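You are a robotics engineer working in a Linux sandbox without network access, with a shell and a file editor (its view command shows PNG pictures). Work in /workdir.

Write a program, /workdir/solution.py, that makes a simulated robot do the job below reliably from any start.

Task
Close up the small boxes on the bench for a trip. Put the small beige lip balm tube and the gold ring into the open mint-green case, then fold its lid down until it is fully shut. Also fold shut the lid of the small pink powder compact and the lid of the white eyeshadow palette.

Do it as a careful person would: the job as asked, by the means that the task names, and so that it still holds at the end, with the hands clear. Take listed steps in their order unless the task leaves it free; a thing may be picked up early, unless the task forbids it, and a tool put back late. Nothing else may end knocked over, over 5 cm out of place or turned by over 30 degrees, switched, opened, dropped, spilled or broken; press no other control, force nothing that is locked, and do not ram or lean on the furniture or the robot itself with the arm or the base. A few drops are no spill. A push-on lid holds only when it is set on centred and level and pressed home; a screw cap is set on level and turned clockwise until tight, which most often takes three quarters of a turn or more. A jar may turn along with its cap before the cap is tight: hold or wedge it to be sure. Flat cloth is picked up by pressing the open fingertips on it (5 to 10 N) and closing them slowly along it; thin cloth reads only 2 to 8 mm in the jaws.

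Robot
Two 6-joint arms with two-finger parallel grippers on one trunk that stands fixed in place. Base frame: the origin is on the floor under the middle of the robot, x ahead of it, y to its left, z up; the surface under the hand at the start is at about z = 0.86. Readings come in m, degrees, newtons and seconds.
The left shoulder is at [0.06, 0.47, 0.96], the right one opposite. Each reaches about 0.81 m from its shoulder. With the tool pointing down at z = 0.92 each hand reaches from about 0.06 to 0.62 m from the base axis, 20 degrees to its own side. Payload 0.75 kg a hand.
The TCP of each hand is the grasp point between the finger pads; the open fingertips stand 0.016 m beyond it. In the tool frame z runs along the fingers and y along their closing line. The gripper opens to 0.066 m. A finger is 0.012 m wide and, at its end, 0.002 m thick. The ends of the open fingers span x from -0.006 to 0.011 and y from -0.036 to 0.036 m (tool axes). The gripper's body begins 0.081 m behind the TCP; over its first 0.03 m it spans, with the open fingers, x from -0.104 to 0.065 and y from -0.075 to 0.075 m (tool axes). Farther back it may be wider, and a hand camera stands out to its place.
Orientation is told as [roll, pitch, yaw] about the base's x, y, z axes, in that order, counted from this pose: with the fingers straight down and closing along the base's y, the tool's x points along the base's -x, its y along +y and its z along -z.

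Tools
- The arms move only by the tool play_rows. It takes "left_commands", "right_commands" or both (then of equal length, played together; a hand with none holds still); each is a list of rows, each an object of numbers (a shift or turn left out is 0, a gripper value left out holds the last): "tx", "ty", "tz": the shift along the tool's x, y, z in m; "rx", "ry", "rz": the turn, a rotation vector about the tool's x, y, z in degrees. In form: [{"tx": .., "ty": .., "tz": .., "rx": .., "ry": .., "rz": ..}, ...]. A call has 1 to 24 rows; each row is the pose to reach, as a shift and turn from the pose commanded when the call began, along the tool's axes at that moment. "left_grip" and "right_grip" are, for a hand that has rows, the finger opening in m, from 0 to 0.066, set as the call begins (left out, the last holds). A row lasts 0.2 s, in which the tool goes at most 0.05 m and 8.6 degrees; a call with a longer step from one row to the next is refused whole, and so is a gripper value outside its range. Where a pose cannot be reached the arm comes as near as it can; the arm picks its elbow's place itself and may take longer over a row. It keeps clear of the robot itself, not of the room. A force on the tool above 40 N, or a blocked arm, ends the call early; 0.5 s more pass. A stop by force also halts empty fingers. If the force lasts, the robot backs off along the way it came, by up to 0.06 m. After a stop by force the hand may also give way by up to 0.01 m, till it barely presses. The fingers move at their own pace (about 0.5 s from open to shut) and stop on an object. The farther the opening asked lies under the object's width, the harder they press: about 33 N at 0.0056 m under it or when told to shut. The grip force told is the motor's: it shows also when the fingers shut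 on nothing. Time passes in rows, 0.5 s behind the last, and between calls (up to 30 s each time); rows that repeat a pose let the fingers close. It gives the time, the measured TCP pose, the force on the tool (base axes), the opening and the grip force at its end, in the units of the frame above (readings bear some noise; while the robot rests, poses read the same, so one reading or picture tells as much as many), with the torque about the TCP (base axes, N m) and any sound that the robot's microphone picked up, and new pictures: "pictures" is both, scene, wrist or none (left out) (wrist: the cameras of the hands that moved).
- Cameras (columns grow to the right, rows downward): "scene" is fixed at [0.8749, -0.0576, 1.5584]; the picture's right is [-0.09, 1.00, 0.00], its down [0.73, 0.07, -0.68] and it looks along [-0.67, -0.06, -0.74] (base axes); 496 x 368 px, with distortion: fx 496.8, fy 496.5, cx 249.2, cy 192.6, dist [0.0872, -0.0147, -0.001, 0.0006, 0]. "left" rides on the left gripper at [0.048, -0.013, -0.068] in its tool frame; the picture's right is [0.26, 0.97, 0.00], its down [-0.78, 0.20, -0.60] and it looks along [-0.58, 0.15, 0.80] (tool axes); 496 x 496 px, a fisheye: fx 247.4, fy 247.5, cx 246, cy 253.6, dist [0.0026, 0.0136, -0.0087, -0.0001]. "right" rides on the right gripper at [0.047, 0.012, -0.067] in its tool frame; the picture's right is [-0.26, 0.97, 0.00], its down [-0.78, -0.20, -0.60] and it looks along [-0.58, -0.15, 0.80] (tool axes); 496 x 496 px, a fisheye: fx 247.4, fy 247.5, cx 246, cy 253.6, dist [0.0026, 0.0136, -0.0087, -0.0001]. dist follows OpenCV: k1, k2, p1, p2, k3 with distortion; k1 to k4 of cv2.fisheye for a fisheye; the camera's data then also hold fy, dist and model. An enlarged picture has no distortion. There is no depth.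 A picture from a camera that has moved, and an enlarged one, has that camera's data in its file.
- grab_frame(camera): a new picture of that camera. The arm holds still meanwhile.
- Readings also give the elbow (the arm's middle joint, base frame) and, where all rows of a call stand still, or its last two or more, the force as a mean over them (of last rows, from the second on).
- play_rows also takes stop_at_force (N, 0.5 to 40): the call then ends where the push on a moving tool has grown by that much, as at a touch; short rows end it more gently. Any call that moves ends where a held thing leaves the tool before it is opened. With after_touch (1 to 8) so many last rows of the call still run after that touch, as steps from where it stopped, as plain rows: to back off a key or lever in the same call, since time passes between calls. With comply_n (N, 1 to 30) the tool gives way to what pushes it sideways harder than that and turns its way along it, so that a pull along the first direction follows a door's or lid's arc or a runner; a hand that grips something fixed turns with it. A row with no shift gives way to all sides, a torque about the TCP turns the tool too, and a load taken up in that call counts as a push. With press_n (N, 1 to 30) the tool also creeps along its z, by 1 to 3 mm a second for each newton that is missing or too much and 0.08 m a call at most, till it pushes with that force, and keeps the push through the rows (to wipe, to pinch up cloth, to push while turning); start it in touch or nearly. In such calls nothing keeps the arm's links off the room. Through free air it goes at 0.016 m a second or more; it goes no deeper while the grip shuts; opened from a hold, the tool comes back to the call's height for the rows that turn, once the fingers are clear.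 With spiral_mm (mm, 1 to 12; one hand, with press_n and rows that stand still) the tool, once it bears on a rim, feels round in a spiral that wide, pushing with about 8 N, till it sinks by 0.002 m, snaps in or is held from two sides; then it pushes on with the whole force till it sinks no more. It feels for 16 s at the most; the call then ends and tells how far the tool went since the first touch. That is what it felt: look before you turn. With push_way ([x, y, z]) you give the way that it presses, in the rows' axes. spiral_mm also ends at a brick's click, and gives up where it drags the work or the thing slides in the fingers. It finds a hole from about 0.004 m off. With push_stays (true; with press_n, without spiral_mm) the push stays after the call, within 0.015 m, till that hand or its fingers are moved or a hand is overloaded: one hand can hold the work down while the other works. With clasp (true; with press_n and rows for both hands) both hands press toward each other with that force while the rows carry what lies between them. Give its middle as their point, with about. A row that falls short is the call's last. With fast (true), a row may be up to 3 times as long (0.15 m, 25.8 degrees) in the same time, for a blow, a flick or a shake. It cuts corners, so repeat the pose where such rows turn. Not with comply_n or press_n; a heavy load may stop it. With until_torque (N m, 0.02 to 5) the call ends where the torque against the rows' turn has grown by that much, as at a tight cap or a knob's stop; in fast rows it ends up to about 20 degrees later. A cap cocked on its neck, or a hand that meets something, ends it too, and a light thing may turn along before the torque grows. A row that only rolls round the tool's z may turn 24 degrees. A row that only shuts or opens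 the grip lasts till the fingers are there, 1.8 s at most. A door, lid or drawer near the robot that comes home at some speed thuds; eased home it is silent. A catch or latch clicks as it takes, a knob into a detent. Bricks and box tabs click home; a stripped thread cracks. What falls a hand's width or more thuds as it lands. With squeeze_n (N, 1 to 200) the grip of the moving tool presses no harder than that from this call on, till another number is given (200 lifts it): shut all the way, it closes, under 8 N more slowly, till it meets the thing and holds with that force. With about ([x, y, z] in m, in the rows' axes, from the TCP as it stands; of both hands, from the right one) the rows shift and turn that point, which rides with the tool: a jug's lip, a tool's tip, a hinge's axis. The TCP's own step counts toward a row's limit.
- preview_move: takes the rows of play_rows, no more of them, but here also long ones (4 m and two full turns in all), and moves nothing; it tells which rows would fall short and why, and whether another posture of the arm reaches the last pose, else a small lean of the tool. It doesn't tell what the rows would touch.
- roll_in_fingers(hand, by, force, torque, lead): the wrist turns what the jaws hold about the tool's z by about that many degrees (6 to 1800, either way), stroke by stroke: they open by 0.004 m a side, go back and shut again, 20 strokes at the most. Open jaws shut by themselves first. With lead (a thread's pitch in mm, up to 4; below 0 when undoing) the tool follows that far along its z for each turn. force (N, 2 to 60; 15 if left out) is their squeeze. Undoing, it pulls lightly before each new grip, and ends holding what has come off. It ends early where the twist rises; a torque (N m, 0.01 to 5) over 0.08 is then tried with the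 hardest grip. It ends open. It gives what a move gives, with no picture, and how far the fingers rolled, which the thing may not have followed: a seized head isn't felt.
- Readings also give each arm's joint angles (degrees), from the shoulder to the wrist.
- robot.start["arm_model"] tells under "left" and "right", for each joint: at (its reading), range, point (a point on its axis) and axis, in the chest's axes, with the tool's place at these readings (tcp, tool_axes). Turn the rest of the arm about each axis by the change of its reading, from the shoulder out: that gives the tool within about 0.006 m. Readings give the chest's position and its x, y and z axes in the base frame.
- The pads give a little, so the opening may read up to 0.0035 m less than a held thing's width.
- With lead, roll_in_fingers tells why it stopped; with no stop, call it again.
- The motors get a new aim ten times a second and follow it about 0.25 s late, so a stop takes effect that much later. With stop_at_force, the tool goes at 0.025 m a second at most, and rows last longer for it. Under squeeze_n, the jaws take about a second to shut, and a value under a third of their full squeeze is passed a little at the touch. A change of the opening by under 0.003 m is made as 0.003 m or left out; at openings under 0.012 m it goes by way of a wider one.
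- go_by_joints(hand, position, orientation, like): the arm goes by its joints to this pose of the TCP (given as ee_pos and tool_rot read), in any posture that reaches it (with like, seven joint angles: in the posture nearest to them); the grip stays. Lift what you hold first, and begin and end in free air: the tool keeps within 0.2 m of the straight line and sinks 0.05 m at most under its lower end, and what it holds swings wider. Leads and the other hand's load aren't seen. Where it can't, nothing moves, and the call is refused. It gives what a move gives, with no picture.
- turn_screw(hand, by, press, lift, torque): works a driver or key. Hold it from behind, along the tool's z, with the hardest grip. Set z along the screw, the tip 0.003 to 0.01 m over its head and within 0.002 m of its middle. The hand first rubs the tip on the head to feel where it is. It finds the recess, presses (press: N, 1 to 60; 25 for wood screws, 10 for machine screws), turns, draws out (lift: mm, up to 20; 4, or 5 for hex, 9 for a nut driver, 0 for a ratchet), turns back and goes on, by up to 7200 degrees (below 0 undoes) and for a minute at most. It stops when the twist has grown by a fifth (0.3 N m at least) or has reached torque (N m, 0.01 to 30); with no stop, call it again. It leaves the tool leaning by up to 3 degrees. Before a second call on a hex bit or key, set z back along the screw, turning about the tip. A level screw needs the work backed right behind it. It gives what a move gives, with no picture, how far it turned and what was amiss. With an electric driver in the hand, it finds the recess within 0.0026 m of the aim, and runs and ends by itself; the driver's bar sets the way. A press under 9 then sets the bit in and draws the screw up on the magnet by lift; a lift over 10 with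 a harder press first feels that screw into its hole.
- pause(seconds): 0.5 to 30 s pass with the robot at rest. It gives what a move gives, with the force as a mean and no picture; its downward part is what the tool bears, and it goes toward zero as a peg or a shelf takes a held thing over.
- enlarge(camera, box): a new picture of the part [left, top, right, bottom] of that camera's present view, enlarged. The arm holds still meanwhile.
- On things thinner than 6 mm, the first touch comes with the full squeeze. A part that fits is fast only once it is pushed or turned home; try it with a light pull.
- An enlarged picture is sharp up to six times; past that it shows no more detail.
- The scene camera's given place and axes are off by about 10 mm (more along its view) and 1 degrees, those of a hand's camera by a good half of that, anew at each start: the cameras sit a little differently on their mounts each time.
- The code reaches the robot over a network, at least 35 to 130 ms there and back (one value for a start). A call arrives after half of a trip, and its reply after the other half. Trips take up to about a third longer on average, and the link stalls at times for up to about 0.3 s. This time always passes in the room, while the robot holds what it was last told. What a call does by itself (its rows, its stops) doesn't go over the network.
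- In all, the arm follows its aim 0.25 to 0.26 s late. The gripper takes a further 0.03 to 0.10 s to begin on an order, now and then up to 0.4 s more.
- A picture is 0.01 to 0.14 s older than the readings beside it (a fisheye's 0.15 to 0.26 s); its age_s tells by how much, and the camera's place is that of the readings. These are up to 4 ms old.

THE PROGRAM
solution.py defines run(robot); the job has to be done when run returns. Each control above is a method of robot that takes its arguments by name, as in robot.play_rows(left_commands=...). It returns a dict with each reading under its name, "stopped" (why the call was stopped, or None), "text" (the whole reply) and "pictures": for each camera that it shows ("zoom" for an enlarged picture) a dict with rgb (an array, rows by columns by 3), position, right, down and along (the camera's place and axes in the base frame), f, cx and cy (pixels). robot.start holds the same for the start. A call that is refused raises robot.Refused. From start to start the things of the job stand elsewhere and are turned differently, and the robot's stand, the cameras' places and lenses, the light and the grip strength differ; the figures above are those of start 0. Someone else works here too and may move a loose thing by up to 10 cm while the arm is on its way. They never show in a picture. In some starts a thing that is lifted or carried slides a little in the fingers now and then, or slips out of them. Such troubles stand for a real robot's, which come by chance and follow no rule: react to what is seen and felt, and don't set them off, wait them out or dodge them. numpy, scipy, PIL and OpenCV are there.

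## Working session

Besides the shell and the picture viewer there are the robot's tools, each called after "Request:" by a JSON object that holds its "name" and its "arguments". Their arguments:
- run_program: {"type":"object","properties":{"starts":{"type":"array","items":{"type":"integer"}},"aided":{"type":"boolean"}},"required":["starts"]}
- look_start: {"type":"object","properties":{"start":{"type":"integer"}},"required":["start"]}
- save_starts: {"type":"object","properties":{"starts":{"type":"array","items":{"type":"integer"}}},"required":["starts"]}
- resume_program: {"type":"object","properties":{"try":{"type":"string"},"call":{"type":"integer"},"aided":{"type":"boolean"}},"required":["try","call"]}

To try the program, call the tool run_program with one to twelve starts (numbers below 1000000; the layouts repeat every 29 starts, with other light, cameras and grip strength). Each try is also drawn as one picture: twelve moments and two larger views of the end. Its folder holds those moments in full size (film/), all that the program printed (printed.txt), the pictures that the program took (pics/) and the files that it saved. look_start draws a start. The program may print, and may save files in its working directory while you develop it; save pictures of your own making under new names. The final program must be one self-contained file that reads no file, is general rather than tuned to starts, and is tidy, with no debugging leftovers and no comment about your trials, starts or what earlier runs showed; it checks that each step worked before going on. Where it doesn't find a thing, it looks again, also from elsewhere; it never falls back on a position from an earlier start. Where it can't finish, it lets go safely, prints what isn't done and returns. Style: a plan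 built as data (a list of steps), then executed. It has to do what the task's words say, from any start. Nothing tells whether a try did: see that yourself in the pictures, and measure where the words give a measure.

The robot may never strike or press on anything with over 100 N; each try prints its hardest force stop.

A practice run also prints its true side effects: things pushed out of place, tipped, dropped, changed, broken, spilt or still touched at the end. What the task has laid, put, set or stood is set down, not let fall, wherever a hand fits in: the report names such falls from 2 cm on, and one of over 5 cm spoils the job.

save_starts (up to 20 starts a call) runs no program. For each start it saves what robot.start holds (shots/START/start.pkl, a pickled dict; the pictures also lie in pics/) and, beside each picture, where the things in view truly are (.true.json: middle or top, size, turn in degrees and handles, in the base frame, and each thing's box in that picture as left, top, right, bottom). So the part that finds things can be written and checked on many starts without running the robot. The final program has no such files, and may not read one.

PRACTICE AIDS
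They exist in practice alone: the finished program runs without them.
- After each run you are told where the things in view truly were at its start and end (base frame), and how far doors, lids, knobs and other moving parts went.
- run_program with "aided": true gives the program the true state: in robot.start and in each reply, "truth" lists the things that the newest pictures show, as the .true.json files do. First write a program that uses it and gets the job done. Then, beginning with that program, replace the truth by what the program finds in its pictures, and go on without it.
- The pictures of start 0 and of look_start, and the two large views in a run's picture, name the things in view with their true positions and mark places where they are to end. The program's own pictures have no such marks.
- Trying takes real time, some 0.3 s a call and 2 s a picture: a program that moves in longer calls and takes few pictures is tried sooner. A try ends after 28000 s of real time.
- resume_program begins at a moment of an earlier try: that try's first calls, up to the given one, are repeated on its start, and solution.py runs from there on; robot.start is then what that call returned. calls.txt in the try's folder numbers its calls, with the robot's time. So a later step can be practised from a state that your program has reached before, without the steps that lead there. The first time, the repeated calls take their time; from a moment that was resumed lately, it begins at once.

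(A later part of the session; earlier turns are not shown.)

Request:
{"name": "run_program", "arguments": {"starts": [6,7,8,9,10,11], "aided": true}}

```text
start 6: the program ran to its end; ended at 237 s after 149 calls; force stops 0; side effects: none; picture: runs/030_start6/film.png
truly, at the start (base frame, m): lip balm tube middle [0.25, -0.132, 0.87], turned -90.0 degrees; denture case middle [0.35, -0.05, 0.88], turned -90.0 degrees; ring middle [0.258, 0.03, 0.863], turned -90.0 degrees; denture case lid middle [0.398, -0.05, 0.938], turned to 100.0 degrees (shut 0.0, open 105.0); pink powder compact lid middle [0.389, -0.25, 0.901], turned to 100.0 degrees (shut 0.0, open 115.0); white eyeshadow palette lid middle [0.394, 0.15, 0.905], turned to 100.0 degrees (shut 0.0, open 115.0); powder compact middle [0.35, -0.25, 0.865], turned -90.0 degrees; eyeshadow palette middle [0.35, 0.15, 0.865], turned -90.0 degrees; measuring jug middle [0.518, -0.12, 0.925], turned -120.0 degrees; straightening brush middle [0.499, 0.125, 0.877], turned -84.0 degrees; gel brush middle [0.475, -0.295, 0.865], turned -86.0 degrees; honey wax tin middle [0.571, -0.294, 0.89], turned -110.0 degrees; pendant middle [0.605, 0.06, 0.864], turned 82.0 degrees; heated roller middle [0.62, 0.17, 0.891], turned -90.0 degrees; heated roller middle [0.6, 0.22, 0.891], turned -90.0 degrees; nail tip stand middle [0.5, -0.47, 0.873], turned -90.0 degrees
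truly, at the end (base frame, m): lip balm tube middle [0.356, -0.081, 0.874], turned -16.0 degrees; denture case middle [0.35, -0.055, 0.88], turned -89.0 degrees; ring middle [0.356, -0.035, 0.867], turned -133.0 degrees; denture case lid middle [0.349, -0.055, 0.904], turned to -0.0 degrees (shut 0.0, open 105.0); pink powder compact lid middle [0.389, -0.25, 0.901], turned to 100.0 degrees (shut 0.0, open 115.0); white eyeshadow palette lid middle [0.394, 0.15, 0.905], turned to 100.0 degrees (shut 0.0, open 115.0); powder compact middle [0.35, -0.25, 0.865], turned -90.0 degrees; curling wand middle [0.495, 0.485, 0.877], turned 93.0 degrees; nail tip stand middle [0.5, -0.47, 0.873], turned -90.0 degrees; gel brush middle [0.475, -0.295, 0.865], turned -86.0 degrees; buffing bit middle [0.503, -0.555, 0.871], turned to 0.0 degrees (shut 0.0, open 360.0); eyeshadow palette middle [0.35, 0.15, 0.865], turned -90.0 degrees; nail buffer middle [0.489, -0.635, 0.872], turned 80.0 degrees; nail tip stand middle [0.59, -0.46, 0.873], turned -86.0 degrees; honey wax tin middle [0.571, -0.294, 0.89], turned -110.0 degrees; nail polish cap middle [0.61, -0.61, 0.919], turned -91.0 degrees
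truly, parts that move: denture case lid turns from 0 (shut) to 105 (open) degrees: 100 at the start, -0 to 100 on the way, -0 at the end; pink powder compact lid turns from 0 (shut) to 115 (open) degrees: 100 at the start, 100 to 100 on the way, 100 at the end; white eyeshadow palette lid turns from 0 (shut) to 115 (open) degrees: 100 at the start, 100 to 100 on the way, 100 at the end; ultrasonic start button slides from 0 (shut) to 3 (open) mm: -0 at the start, -0 to -0 on the way, -0 at the end; curling wand switch slides from 0 (shut) to 12 (open) mm: -0 at the start, -0 to -0 on the way, -0 at the end; straightening brush switch slides from 0 (shut) to 12 (open) mm: 0 at the start, 0 to 0 on the way, 0 at the end; buffing bit turns from 0 (shut) to 360 (open) degrees: 0 at the start, 0 to 0 on the way, 0 at the end; ultrasonic cleaner lid turns from 0 (shut) to 100 (open) degrees: -0 at the start, -0 to -0 on the way, -0 at the end
[24] DROP lip balm tube at 0.66
put the lip balm tube into the case: the fingers do not hold the lip balm tube
[58] DROP gold ring at 0.5
put the ring into the case: the fingers do not hold the gold ring
All done.

start 7: the program ran to its end; ended at 1408 s after 711 calls; force stops 0; side effects: none; picture: runs/030_start7/film.png
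truly, at the start (base frame, m): lip balm tube middle [0.35, -0.082, 0.87], turned -90.0 degrees; denture case middle [0.45, 0.0, 0.88], turned -90.0 degrees; ring middle [0.358, 0.08, 0.863], turned -90.0 degrees; denture case lid middle [0.498, 0.0, 0.938], turned to 100.0 degrees (shut 0.0, open 105.0); pink powder compact lid middle [0.489, -0.2, 0.901], turned to 100.0 degrees (shut 0.0, open 115.0); white eyeshadow palette lid middle [0.494, 0.2, 0.905], turned to 100.0 degrees (shut 0.0, open 115.0); eyeshadow palette middle [0.45, 0.2, 0.865], turned -90.0 degrees; powder compact middle [0.45, -0.2, 0.865], turned -90.0 degrees; straightening brush switch middle [0.594, 0.23, 0.89], slid to 0.0 (shut 0.0, open 0.012); straightening brush middle [0.6, 0.175, 0.877], turned -84.0 degrees; measuring jug middle [0.618, -0.071, 0.925], turned -120.0 degrees; gel brush middle [0.575, -0.245, 0.865], turned -86.0 degrees
truly, at the end (base frame, m): lip balm tube middle [0.38, -0.022, 0.87], turned -180.0 degrees; denture case middle [0.452, 0.003, 0.88], turned -90.0 degrees; ring middle [0.454, -0.015, 0.867], turned -147.0 degrees; denture case lid middle [0.501, 0.003, 0.938], turned to 100.2 degrees (shut 0.0, open 105.0); pink powder compact lid middle [0.489, -0.2, 0.901], turned to 100.0 degrees (shut 0.0, open 115.0); white eyeshadow palette lid middle [0.494, 0.2, 0.905], turned to 100.0 degrees (shut 0.0, open 115.0); powder compact middle [0.45, -0.2, 0.865], turned -90.0 degrees; eyeshadow palette middle [0.45, 0.2, 0.865], turned -90.0 degrees; nail tip stand middle [0.6, -0.42, 0.873], turned -90.0 degrees; buffing bit middle [0.603, -0.505, 0.871], turned to 0.0 degrees (shut 0.0, open 360.0); nail buffer switch middle [0.591, -0.575, 0.888], slid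 to 0.0 (shut 0.0, open 0.012); gel brush middle [0.575, -0.245, 0.865], turned -86.0 degrees; nail buffer middle [0.589, -0.585, 0.872], turned 80.0 degrees; straightening brush switch middle [0.594, 0.23, 0.89], slid to 0.0 (shut 0.0, open 0.012)
truly, parts that move: denture case lid turns from 0 (shut) to 105 (open) degrees: 100 at the start, 100 to 100.2 on the way, 100.2 at the end; pink powder compact lid turns from 0 (shut) to 115 (open) degrees: 100 at the start, 100 to 100 on the way, 100 at the end; white eyeshadow palette lid turns from 0 (shut) to 115 (open) degrees: 100 at the start, 100 to 100 on the way, 100 at the end; straightening brush switch slides from 0 (shut) to 12 (open) mm: 0 at the start, 0 to 0 on the way, 0 at the end; curling wand switch slides from 0 (shut) to 12 (open) mm: -0 at the start, -0 to -0 on the way, -0 at the end; wax warmer dial turns from 0 (shut) to 140 (open) degrees: 0 at the start, 0 to 0 on the way, 0 at the end; buffing bit turns from 0 (shut) to 360 (open) degrees: 0 at the start, 0 to 0 on the way, 0 at the end; nail buffer switch slides from 0 (shut) to 12 (open) mm: 0 at the start, 0 to 0 on the way, 0 at the end
[26] DROP lip balm tube at 0.56
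put the lip balm tube into the case: the fingers do not hold the lip balm tube
put the lip balm tube into the case: the lip balm tube is not to be seen
put the lip balm tube into the case: the lip balm tube is not to be seen
put the lip balm tube into the case: the lip balm tube is not to be seen
put the lip balm tube into the case: the lip balm tube is not to be seen
put the lip balm tube into the case: the lip balm tube is not to be seen
put the lip balm tube into the case: the lip balm tube is not to be seen
[660] DROP gold ring at 0.49
put the ring into the case: the fingers do not hold the gold ring
Not done: put the lip balm tube into the case; shut the case

start 8: the program ran to its end; ended at 321 s after 207 calls; force stops 0; side effects: none; picture: runs/030_start8/film.png
truly, at the start (base frame, m): lip balm tube middle [0.25, -0.132, 0.87], turned -90.0 degrees; denture case middle [0.35, -0.05, 0.88], turned -90.0 degrees; ring middle [0.258, 0.03, 0.863], turned -90.0 degrees; denture case lid middle [0.398, -0.05, 0.938], turned to 100.0 degrees (shut 0.0, open 105.0); pink powder compact lid middle [0.389, -0.25, 0.901], turned to 100.0 degrees (shut 0.0, open 115.0); white eyeshadow palette lid middle [0.394, 0.15, 0.905], turned to 100.0 degrees (shut 0.0, open 115.0); powder compact middle [0.35, -0.25, 0.865], turned -90.0 degrees; eyeshadow palette middle [0.35, 0.15, 0.865], turned -90.0 degrees; measuring jug middle [0.518, -0.12, 0.925], turned -120.0 degrees; gel brush middle [0.475, -0.295, 0.865], turned -86.0 degrees; straightening brush middle [0.499, 0.125, 0.877], turned -84.0 degrees; honey wax tin middle [0.571, -0.294, 0.89], turned -110.0 degrees; pendant middle [0.605, 0.06, 0.864], turned 82.0 degrees; nail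 tip stand middle [0.5, -0.47, 0.873], turned -90.0 degrees; heated roller middle [0.62, 0.17, 0.891], turned -90.0 degrees; ultrasonic start button middle [0.677, -0.09, 0.887], slid to -0.0 (shut 0.0, open 0.003)
truly, at the end (base frame, m): lip balm tube middle [0.353, -0.031, 0.874], turned 0.0 degrees; denture case middle [0.351, -0.047, 0.88], turned -89.0 degrees; ring middle [0.357, -0.065, 0.867], turned -42.0 degrees; denture case lid middle [0.35, -0.047, 0.904], turned to -0.0 degrees (shut 0.0, open 105.0); pink powder compact lid middle [0.389, -0.25, 0.901], turned to 100.0 degrees (shut 0.0, open 115.0); white eyeshadow palette lid middle [0.394, 0.15, 0.905], turned to 100.0 degrees (shut 0.0, open 115.0); powder compact middle [0.35, -0.25, 0.865], turned -90.0 degrees; curling wand switch middle [0.498, 0.433, 0.896], slid to -0.0 (shut 0.0, open 0.012); curling wand middle [0.495, 0.485, 0.877], turned 93.0 degrees; nail tip stand middle [0.5, -0.47, 0.873], turned -90.0 degrees; gel brush middle [0.475, -0.295, 0.865], turned -86.0 degrees; buffing bit middle [0.503, -0.555, 0.871], turned to 0.0 degrees (shut 0.0, open 360.0); eyeshadow palette middle [0.35, 0.15, 0.865], turned -90.0 degrees; nail buffer middle [0.489, -0.635, 0.872], turned 80.0 degrees; nail tip stand middle [0.59, -0.46, 0.873], turned -86.0 degrees; honey wax tin middle [0.571, -0.294, 0.89], turned -110.0 degrees
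truly, parts that move: denture case lid turns from 0 (shut) to 105 (open) degrees: 100 at the start, -0 to 101.8 on the way, -0 at the end; pink powder compact lid turns from 0 (shut) to 115 (open) degrees: 100 at the start, 100 to 100 on the way, 100 at the end; white eyeshadow palette lid turns from 0 (shut) to 115 (open) degrees: 100 at the start, 100 to 100 on the way, 100 at the end; ultrasonic start button slides from 0 (shut) to 3 (open) mm: -0 at the start, -0 to -0 on the way, -0 at the end; straightening brush switch slides from 0 (shut) to 12 (open) mm: 0 at the start, 0 to 0 on the way, 0 at the end; curling wand switch slides from 0 (shut) to 12 (open) mm: -0 at the start, -0 to -0 on the way, -0 at the end; buffing bit turns from 0 (shut) to 360 (open) degrees: 0 at the start, 0 to 0 on the way, 0 at the end; nail buffer switch slides from 0 (shut) to 12 (open) mm: 0 at the start, 0 to 0 on the way, 0 at the end
[28] DROP lip balm tube at 0.48
put the lip balm tube into the case: the fingers do not hold the lip balm tube
[100] DROP gold ring at 0.47
put the ring into the case: the fingers do not hold the gold ring
put the ring into the case: the gold ring is not where it was
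All done.

start 9: the program ran to its end; ended at 324 s after 186 calls; force stops 0; side effects: none; picture: runs/030_start9/film.png
truly, at the start (base frame, m): lip balm tube middle [0.3, -0.082, 0.87], turned -90.0 degrees; denture case middle [0.4, 0.0, 0.88], turned -90.0 degrees; ring middle [0.308, 0.08, 0.863], turned -90.0 degrees; denture case lid middle [0.448, 0.0, 0.938], turned to 100.0 degrees (shut 0.0, open 105.0); pink powder compact lid middle [0.439, -0.2, 0.901], turned to 100.0 degrees (shut 0.0, open 115.0); white eyeshadow palette lid middle [0.444, 0.2, 0.905], turned to 100.0 degrees (shut 0.0, open 115.0); eyeshadow palette middle [0.4, 0.2, 0.865], turned -90.0 degrees; powder compact middle [0.4, -0.2, 0.865], turned -90.0 degrees; measuring jug middle [0.568, -0.071, 0.925], turned -120.0 degrees; straightening brush middle [0.55, 0.175, 0.877], turned -84.0 degrees; straightening brush switch middle [0.544, 0.23, 0.89], slid to 0.0 (shut 0.0, open 0.012); gel brush middle [0.525, -0.245, 0.865], turned -86.0 degrees; honey wax tin middle [0.621, -0.244, 0.89], turned -110.0 degrees; pendant middle [0.655, 0.11, 0.864], turned 82.0 degrees
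truly, at the end (base frame, m): lip balm tube middle [0.403, 0.02, 0.874], turned 13.0 degrees; denture case middle [0.402, 0.0, 0.88], turned -89.0 degrees; ring middle [0.41, -0.02, 0.867], turned -101.0 degrees; denture case lid middle [0.401, 0.0, 0.904], turned to -0.0 degrees (shut 0.0, open 105.0); pink powder compact lid middle [0.439, -0.2, 0.901], turned to 100.0 degrees (shut 0.0, open 115.0); white eyeshadow palette lid middle [0.444, 0.2, 0.905], turned to 100.0 degrees (shut 0.0, open 115.0); powder compact middle [0.4, -0.2, 0.865], turned -90.0 degrees; nail tip stand middle [0.55, -0.42, 0.873], turned -90.0 degrees; eyeshadow palette middle [0.4, 0.2, 0.865], turned -90.0 degrees; buffing bit middle [0.553, -0.505, 0.871], turned to 0.0 degrees (shut 0.0, open 360.0); curling wand middle [0.545, 0.535, 0.877], turned 93.0 degrees; nail buffer switch middle [0.541, -0.575, 0.888], slid to 0.0 (shut 0.0, open 0.012); gel brush middle [0.525, -0.245, 0.865], turned -86.0 degrees; nail buffer middle [0.539, -0.585, 0.872], turned 80.0 degrees; straightening brush switch middle [0.544, 0.23, 0.89], slid to 0.0 (shut 0.0, open 0.012); nail tip stand middle [0.64, -0.41, 0.873], turned -86.0 degrees
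truly, parts that move: denture case lid turns from 0 (shut) to 105 (open) degrees: 100 at the start, -0 to 100.3 on the way, -0 at the end; pink powder compact lid turns from 0 (shut) to 115 (open) degrees: 100 at the start, 100 to 100 on the way, 100 at the end; white eyeshadow palette lid turns from 0 (shut) to 115 (open) degrees: 100 at the start, 100 to 100 on the way, 100 at the end; straightening brush switch slides from 0 (shut) to 12 (open) mm: 0 at the start, 0 to 0 on the way, 0 at the end; wax warmer dial turns from 0 (shut) to 140 (open) degrees: 0 at the start, 0 to 0 on the way, 0 at the end; buffing bit turns from 0 (shut) to 360 (open) degrees: 0 at the start, 0 to 0 on the way, 0 at the end; curling wand switch slides from 0 (shut) to 12 (open) mm: -0 at the start, -0 to -0 on the way, -0 at the end; nail buffer switch slides from 0 (shut) to 12 (open) mm: 0 at the start, 0 to 0 on the way, 0 at the end
[29] DROP lip balm tube at 0.53
put the lip balm tube into the case: the fingers do not hold the lip balm tube
[96] DROP gold ring at 0.57
put the ring into the case: the fingers do not hold the gold ring
All done.

start 10: the program ran to its end; ended at 247 s after 146 calls; force stops 0; side effects: none; picture: runs/030_start10/film.png
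truly, at the start (base frame, m): lip balm tube middle [0.35, -0.132, 0.87], turned -90.0 degrees; denture case middle [0.45, -0.05, 0.88], turned -90.0 degrees; ring middle [0.358, 0.03, 0.863], turned -90.0 degrees; denture case lid middle [0.498, -0.05, 0.938], turned to 100.0 degrees (shut 0.0, open 105.0); pink powder compact lid middle [0.489, -0.25, 0.901], turned to 100.0 degrees (shut 0.0, open 115.0); white eyeshadow palette lid middle [0.494, 0.15, 0.905], turned to 100.0 degrees (shut 0.0, open 115.0); eyeshadow palette middle [0.45, 0.15, 0.865], turned -90.0 degrees; powder compact middle [0.45, -0.25, 0.865], turned -90.0 degrees; straightening brush switch middle [0.594, 0.18, 0.89], slid to 0.0 (shut 0.0, open 0.012); straightening brush middle [0.599, 0.125, 0.877], turned -84.0 degrees; gel brush middle [0.575, -0.295, 0.865], turned -86.0 degrees; measuring jug middle [0.618, -0.12, 0.925], turned -120.0 degrees; honey wax tin middle [0.671, -0.294, 0.89], turned -110.0 degrees
truly, at the end (base frame, m): lip balm tube middle [0.418, -0.029, 0.874], turned 90.0 degrees; denture case middle [0.441, -0.048, 0.88], turned -90.0 degrees; ring middle [0.444, -0.067, 0.867], turned -70.0 degrees; denture case lid middle [0.44, -0.048, 0.904], turned to -0.0 degrees (shut 0.0, open 105.0); pink powder compact lid middle [0.489, -0.25, 0.901], turned to 100.0 degrees (shut 0.0, open 115.0); white eyeshadow palette lid middle [0.494, 0.15, 0.905], turned to 100.0 degrees (shut 0.0, open 115.0); powder compact middle [0.45, -0.25, 0.865], turned -90.0 degrees; curling wand middle [0.595, 0.485, 0.877], turned 93.0 degrees; nail tip stand middle [0.6, -0.47, 0.873], turned -90.0 degrees; gel brush middle [0.575, -0.295, 0.865], turned -86.0 degrees; eyeshadow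 palette middle [0.45, 0.15, 0.865], turned -90.0 degrees; buffing bit middle [0.603, -0.555, 0.871], turned to 0.0 degrees (shut 0.0, open 360.0); nail buffer middle [0.589, -0.635, 0.872], turned 80.0 degrees; straightening brush switch middle [0.594, 0.18, 0.89], slid to 0.0 (shut 0.0, open 0.012)
truly, parts that move: denture case lid turns from 0 (shut) to 105 (open) degrees: 100 at the start, -0 to 100.1 on the way, -0 at the end; pink powder compact lid turns from 0 (shut) to 115 (open) degrees: 100 at the start, 100 to 100 on the way, 100 at the end; white eyeshadow palette lid turns from 0 (shut) to 115 (open) degrees: 100 at the start, 100 to 100 on the way, 100 at the end; straightening brush switch slides from 0 (shut) to 12 (open) mm: 0 at the start, 0 to 0 on the way, 0 at the end; ultrasonic start button slides from 0 (shut) to 3 (open) mm: -0 at the start, -0 to -0 on the way, -0 at the end; buffing bit turns from 0 (shut) to 360 (open) degrees: 0 at the start, 0 to 0 on the way, 0 at the end; nail buffer switch slides from 0 (shut) to 12 (open) mm: 0 at the start, 0 to 0 on the way, 0 at the end; wax warmer dial turns from 0 (shut) to 140 (open) degrees: 0 at the start, 0 to 0 on the way, 0 at the end
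[24] DROP lip balm tube at 0.65
put the lip balm tube into the case: the fingers do not hold the lip balm tube
[59] DROP gold ring at 0.5
put the ring into the case: the fingers do not hold the gold ring
All done.

start 11: the program ran to its end; ended at 280 s after 157 calls; force stops 0; side effects: none; picture: runs/030_start11/film.png
truly, at the start (base frame, m): lip balm tube middle [0.35, -0.032, 0.87], turned -90.0 degrees; denture case middle [0.45, 0.05, 0.88], turned -90.0 degrees; ring middle [0.358, 0.13, 0.863], turned -90.0 degrees; denture case lid middle [0.498, 0.05, 0.938], turned to 100.0 degrees (shut 0.0, open 105.0); pink powder compact lid middle [0.489, -0.15, 0.901], turned to 100.0 degrees (shut 0.0, open 115.0); white eyeshadow palette lid middle [0.494, 0.25, 0.905], turned to 100.0 degrees (shut 0.0, open 115.0); eyeshadow palette middle [0.45, 0.25, 0.865], turned -90.0 degrees; powder compact middle [0.45, -0.15, 0.865], turned -90.0 degrees; straightening brush middle [0.6, 0.225, 0.877], turned -84.0 degrees; gel brush middle [0.575, -0.195, 0.865], turned -86.0 degrees; measuring jug middle [0.618, -0.021, 0.925], turned -120.0 degrees; heated roller middle [0.7, 0.32, 0.891], turned -90.0 degrees; heated roller middle [0.72, 0.27, 0.891], turned -90.0 degrees; pendant middle [0.705, 0.16, 0.864], turned 82.0 degrees
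truly, at the end (base frame, m): denture case middle [0.436, 0.061, 0.88], turned -92.0 degrees; denture case lid middle [0.435, 0.061, 0.904], turned to -0.0 degrees (shut 0.0, open 105.0); pink powder compact lid middle [0.489, -0.15, 0.901], turned to 100.0 degrees (shut 0.0, open 115.0); white eyeshadow palette lid middle [0.494, 0.25, 0.905], turned to 100.0 degrees (shut 0.0, open 115.0); eyeshadow palette middle [0.45, 0.25, 0.865], turned -90.0 degrees; curling wand switch middle [0.598, 0.533, 0.896], slid to -0.0 (shut 0.0, open 0.012); buffing bit middle [0.603, -0.455, 0.871], turned to 0.0 degrees (shut 0.0, open 360.0); powder compact middle [0.45, -0.15, 0.865], turned -90.0 degrees; nail tip stand middle [0.6, -0.37, 0.873], turned -90.0 degrees; nail buffer middle [0.589, -0.535, 0.872], turned 80.0 degrees; curling wand middle [0.595, 0.585, 0.877], turned 93.0 degrees; gel brush middle [0.575, -0.195, 0.865], turned -86.0 degrees
truly, parts that move: denture case lid turns from 0 (shut) to 105 (open) degrees: 100 at the start, -0 to 100 on the way, -0 at the end; pink powder compact lid turns from 0 (shut) to 115 (open) degrees: 100 at the start, 100 to 100 on the way, 100 at the end; white eyeshadow palette lid turns from 0 (shut) to 115 (open) degrees: 100 at the start, 100 to 100 on the way, 100 at the end; straightening brush switch slides from 0 (shut) to 12 (open) mm: 0 at the start, 0 to 0 on the way, 0 at the end; buffing bit turns from 0 (shut) to 360 (open) degrees: 0 at the start, 0 to 0 on the way, 0 at the end; curling wand switch slides from 0 (shut) to 12 (open) mm: -0 at the start, -0 to -0 on the way, -0 at the end; ultrasonic cleaner lid turns from 0 (shut) to 100 (open) degrees: -0 at the start, -0 to -0 on the way, -0 at the end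; ultrasonic start button slides from 0 (shut) to 3 (open) mm: -0 at the start, -0 to -0 on the way, -0 at the end
[30] DROP lip balm tube at 0.46
put the lip balm tube into the case: the fingers do not hold the lip balm tube
[100] DROP gold ring at 0.78
put the ring into the case: the fingers do not hold the gold ring
All done.
```

```bash
cd /workdir; ls; wc -l src/*; ls runs 2>/dev/null | tail -30
```

```text
dev
pics
runs
shots
solution.py
src
start0
    5 src/00_head.py
  136 src/10_geometry.py
  109 src/20_things.py
  202 src/30_vision.py
  203 src/40_bench.py
  205 src/50_arm.py
  405 src/60_work.py
   48 src/70_plan.py
 1313 total
023_start205
023_start206
023_start207
024_start1
024_start2
024_start3
024_start4
024_start5
025_start4
026_start4
027_start4
028_start5
029_start208
029_start209
029_start210
029_start211
029_start212
029_start213
029_start214
029_start215
029_start216
029_start217
029_start218
029_start219
030_start10
030_start11
030_start6
030_start7
030_start8
030_start9
```

```bash
cd /workdir; cat src/00_head.py src/10_geometry.py src/20_things.py
```

```text
"""Puts the lip balm tube and the ring into the case, then shuts the case, the compact and the palette.

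The things are found by fitting their outlines to the hand cameras' pictures. The same fits tell how far the arms'
joints are from their readings, and every contact is preceded by a look from the posture in which it is made.
"""
from collections import Counter
from contextlib import suppress
from dataclasses import dataclass, replace
from functools import lru_cache
from itertools import product
from typing import Callable

import cv2
import numpy as np
from scipy.ndimage import gaussian_filter1d, map_coordinates
from scipy.spatial.transform import Rotation

MM = 0.001
X, Y, Z = np.eye(3)


class Trouble(Exception):
    """A step cannot go on as it was planned."""


class OutOfReach(Trouble):
    """Neither hand can take the poses that are needed."""


# ---------------------------------------------------------------- geometry

def unit(vectors):
    return vectors / np.linalg.norm(vectors, axis=-1, keepdims=True)


def turn(axis, degrees):
    return cv2.Rodrigues(np.radians(degrees) * np.asarray(axis, float))[0]


def frame(rotation=np.eye(3), origin=(0, 0, 0)):
    pose = np.eye(4)
    pose[:3, :3], pose[:3, 3] = rotation, origin
    return pose


def nudge(six):
    """The pose of a shift (m) and a rotation vector (degrees)."""
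    return frame(turn(six[3:], 1), six[:3])


def step_between(start, end):
    """Shift and rotation vector from one pose to another, in the first one's axes."""
    step = np.linalg.inv(start) @ end
    return np.r_[step[:3, 3], Rotation.from_matrix(step[:3, :3]).as_rotvec(degrees=True)]


def way_through(waypoints, pace):
    """Poses along straight lines from the first waypoint on, at most `pace` metres and 8 degrees apart."""
    poses = []
    for start, end in zip(waypoints, waypoints[1:]):
        step = step_between(start, end)
        count = int(max(np.linalg.norm(step[:3]) / pace, np.linalg.norm(step[3:]) / 8)) + 1
        poses += [start @ nudge(step * (k + 1) / count) for k in range(count)]
    return poses


def place(pose, points):
    return np.asarray(points) @ pose[:3, :3].T + pose[:3, 3]


def shifted(pose, by):
    return frame(origin=by) @ pose


def attitude(heading, lean=0, side=0):
    """The tool's axes when it faces a heading and its fingers lean forward and to the left."""
    return turn(Z, heading) @ turn(X, side) @ turn(Y, -lean) * (-1, 1, -1)


def posed(rotation, point, at):
    """The pose, turned so, that puts one of its own points at a place."""
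    return frame(rotation, at - rotation @ point)


def resting(pose, points, height):
    """The pose, raised or lowered until the lowest of its points is at this height."""
    return shifted(pose, Z * (height - place(pose, points)[:, 2].min()))


def plate(length, width, radius, height):
    """The rim of a level rectangle with rounded corners."""
    angles = np.concatenate([np.linspace(0, np.pi / 2, 5) + k * np.pi / 2 for k in range(4)])
    corners = np.repeat([(1, 1), (-1, 1), (-1, -1), (1, -1)], 5, axis=0)
    rim = corners * (length / 2 - radius, width / 2 - radius) + radius * np.c_[np.cos(angles), np.sin(angles)]
    return np.c_[rim, np.full(len(rim), height)]


def slab(length, width, radius, bottom, top, fillets):
    """Points that span a block with rounded corners and filleted lower and upper edges."""
    layers = []
    for angle in np.linspace(0, np.pi / 2, 4):
        for fillet, level, inward in zip(fillets, (bottom, top), (1, -1)):
            inset = fillet * (1 - np.cos(angle))
            layers.append(plate(length - 2 * inset, width - 2 * inset, max(radius - inset, 0.01),
                                level + inward * fillet * (1 - np.sin(angle))))
    return np.vstack(layers)


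def rod(width, depth, start, end, height):
    """Points that span a round or oval rod lying along x."""
    angles = np.linspace(0, 2 * np.pi, 20, endpoint=False)
    return np.array([(x, width / 2 * np.cos(angle), height + depth / 2 * np.sin(angle))
                     for x in (start, end) for angle in angles])


class Silhouette:
    """The outline of a convex solid as seen from an eye."""

    def __init__(self, points, eye):
        ahead = unit(unit(points - eye).mean(axis=0))
        across = unit(np.cross(ahead, np.eye(3)[np.abs(ahead).argmin()]))
        rays = (points - eye) @ np.c_[across, np.cross(ahead, across), ahead]
        flat = (1000 * rays[:, :2] / np.maximum(rays[:, 2:], 1e-4)).astype(np.float32)
        self.eye = eye
        self.corners = points[cv2.convexHull(flat, returnPoints=False)[:, 0]]
        self.edges = np.roll(self.corners, -1, axis=0) - self.corners
        self.outward = unit(np.cross(self.edges, self.corners - eye) + 1e-15)

    def samples(self, spacing):
        """Points along the outline, `spacing` radians apart, and the outward direction at each."""
        rays = unit(self.corners - self.eye)
        spans = np.linalg.norm(np.roll(rays, -1, axis=0) - rays, axis=1)
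        ends = np.r_[0, np.cumsum(spans)]
        along = np.arange(min(spacing, ends[-1]) / 2, ends[-1], spacing)
        edge = np.searchsorted(ends, along) - 1
        share = (along - ends[edge]) / spans[edge]
        return self.corners[edge] + self.edges[edge] * share[:, None], self.outward[edge]

    def covers(self, points):
        return ((points - self.eye) @ self.outward.T).max(axis=1) < 0


# ---------------------------------------------------------------- the things and their shapes

@dataclass
class Part:
    """A convex piece of a thing, and the colour cue by which it stands out from what is round it."""
    points: np.ndarray
    cue: str
    on_lid: bool = False
    solid: bool = True
    radius: float = 0.0
    wall: float = np.inf
    shaded_end: int = 0

    def lit_edge(self, points, eye):
        """Outline points moved, on an end face that is in sight and in shade, to that face's upper rim."""
        end = (self.points[:, 0] * self.shaded_end).max()
        on_face = (points[:, 0] * self.shaded_end > end - 1e-6) & (eye[0] * self.shaded_end > end)
        across = 2 * self.points[:, 1:].mean(axis=0) - points[:, 1:]
        return np.where(on_face[:, None], np.c_[points[:, 0], across], points)

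    def distance(self, points):
        """How far points are from it, taken as a block with rounded corners, or as that block's wall."""
        low, high = self.points.min(axis=0), self.points.max(axis=0)
        beyond = np.abs(points - (low + high) / 2) - (high - low) / 2
        corner = beyond[:, :2] + self.radius
        level = np.linalg.norm(np.maximum(corner, 0), axis=1) + np.minimum(corner.max(axis=1), 0) - self.radius
        return np.max([level, -level - self.wall, beyond[:, 2]], axis=0)


@dataclass(eq=False)
class Thing:
    """Its place is x, y, heading and the angle of its lid, if it has one; the hinge is on its +x side.

    `least_shares` tells how much of its outline must show where it is expected, and how much anywhere else.
    """
    name: str
    size: np.ndarray
    parts: list
    sign: str
    lid_top: float = 0.0
    grasps: tuple = ()
    least_shares: tuple = (0.58, 0.72)

    @property
    def pivot(self):
        return self.size * (0.5, 0, 1)

    @property
    def points(self):
        return np.vstack([part.points for part in self.parts if part.solid and not part.on_lid])

    def frames(self, where, bench):
        """The poses of its body and of its lid."""
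        body = frame(turn(Z, where[2]), (where[0], where[1], bench))
        return body, body @ frame(turn(Y, where[3]), self.pivot)


def make_box(name, size, radius, fillets, lid, cue, sign, inlays=(), wall=np.inf):
    """A box with a flat lid, from measures in mm."""
    length, width, height = size
    lid_length, lid_width, lid_bottom, lid_top = lid
    cover = slab(lid_length, lid_width, 2.3, lid_bottom, lid_top, (1.8, 1.8)) - (length / 2 + 2, 0, 0)
    parts = [Part(MM * slab(length, width, radius, 0, height, fillets), cue, radius=MM * radius, wall=MM * wall),
             Part(MM * cover, cue, on_lid=True)]
    parts += [Part(MM * plate(*shape, height), shade, solid=False) for shape, shade in inlays]
    return Thing(name, MM * np.array(size), parts, sign, MM * lid_top)


CASE = make_box('mint-green case', (75, 105, 40), 14, (7.7, 0.9), (77.2, 107, 0.8, 7.5), 'green', 'green', wall=3)
COMPACT = make_box('pink powder compact', (62, 66, 10), 3.4, (3.5, 2.9), (63, 65.5, 0, 5.3), 'pink', 'pink',
                   [((53.5, 57.7, 0.1), 'dark'), ((41.6, 44.3, 4.6), 'light')])
PALETTE = make_box('white eyeshadow palette', (70, 125, 10), 4, (4.4, 1.7), (71.5, 124.3, 0, 5.3), 'pale', 'pale',
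                   [((61.2, 116.5, 0.1), 'dark')])
TUBE = Thing('lip balm tube', MM * np.array((52, 23, 20)),
             [Part(MM * rod(21.3, 20, -25.1, 5.9, 10), 'beige', shaded_end=-1),
              Part(MM * rod(18.4, 17.4, 5.9, 25.1, 10), 'beige', shaded_end=1)], 'beige',
             grasps=(0, 180), least_shares=(0.58, 0.76))
UPENDED_TUBE = Thing('lip balm tube', MM * np.array((21, 21, 52)),
                     [Part(MM * rod(20.3, 20.3, 0, 50.2, 0)[:, ::-1], 'beige')], 'beige')
RING = Thing('gold ring', MM * np.array((26, 22, 6)),
             [Part(MM * slab(23, 23, 11.5, 1.3, 4.7, (1.5, 1.5)), 'gold'),
              Part(MM * plate(13.6, 13.6, 6.8, 3), 'not gold', solid=False),
              Part(MM * (slab(5.6, 5.6, 2.8, 0.2, 5.8, (2.6, 2.6)) + (13, 0, 0)), 'red')], 'gold',
             grasps=(0, 20, -20, 40, -40, 180, 160, -160, 140, -140), least_shares=(0.45, 0.55))
BOXES = (CASE, COMPACT, PALETTE)
THINGS = BOXES + (TUBE, RING)

# The gripper, in tool axes and mm. A finger's sections are (z, x from, x to, y from, y to), with y counted
# outward from half the opening; the undersides of the body and the cameras are (z, x from, x to, half width).
FINGER_SECTIONS = ((16, -1.25, 8.1, 0, 2.1), (-29, -16.8, 17.8, 4.1, 19.9), (-52, -29, 30, 6, 27),
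                   (-74, -29, 30, 6, 27))
UNDERSIDES = ((-69, 38, 65, 30), (-74, -20, 20, 76), (-88, -40, 65, 25), (-97, -107, 65, 25))
TIP = MM * np.array((3.4, 0, 16))
WIDE_OPEN = 0.066


def finger(side, opening, sections=FINGER_SECTIONS[:3]):
    return np.array([(MM * x, side * (MM * y + opening / 2), MM * z)
                     for z, *spans in sections for x in spans[:2] for y in spans[2:]])


@lru_cache
def gripper(opening):
    """Points all over the gripper."""
    sections = [section for pair in zip(FINGER_SECTIONS, FINGER_SECTIONS[1:]) for section in np.linspace(*pair, 12)]
    body = [(x, y, z) for z, back, front, half in UNDERSIDES
            for x in np.linspace(back, front, (front - back) // 6) for y in np.linspace(-half, half, 7)]
    return np.vstack([finger(1, opening, sections), finger(-1, opening, sections), MM * np.array(body)])
```

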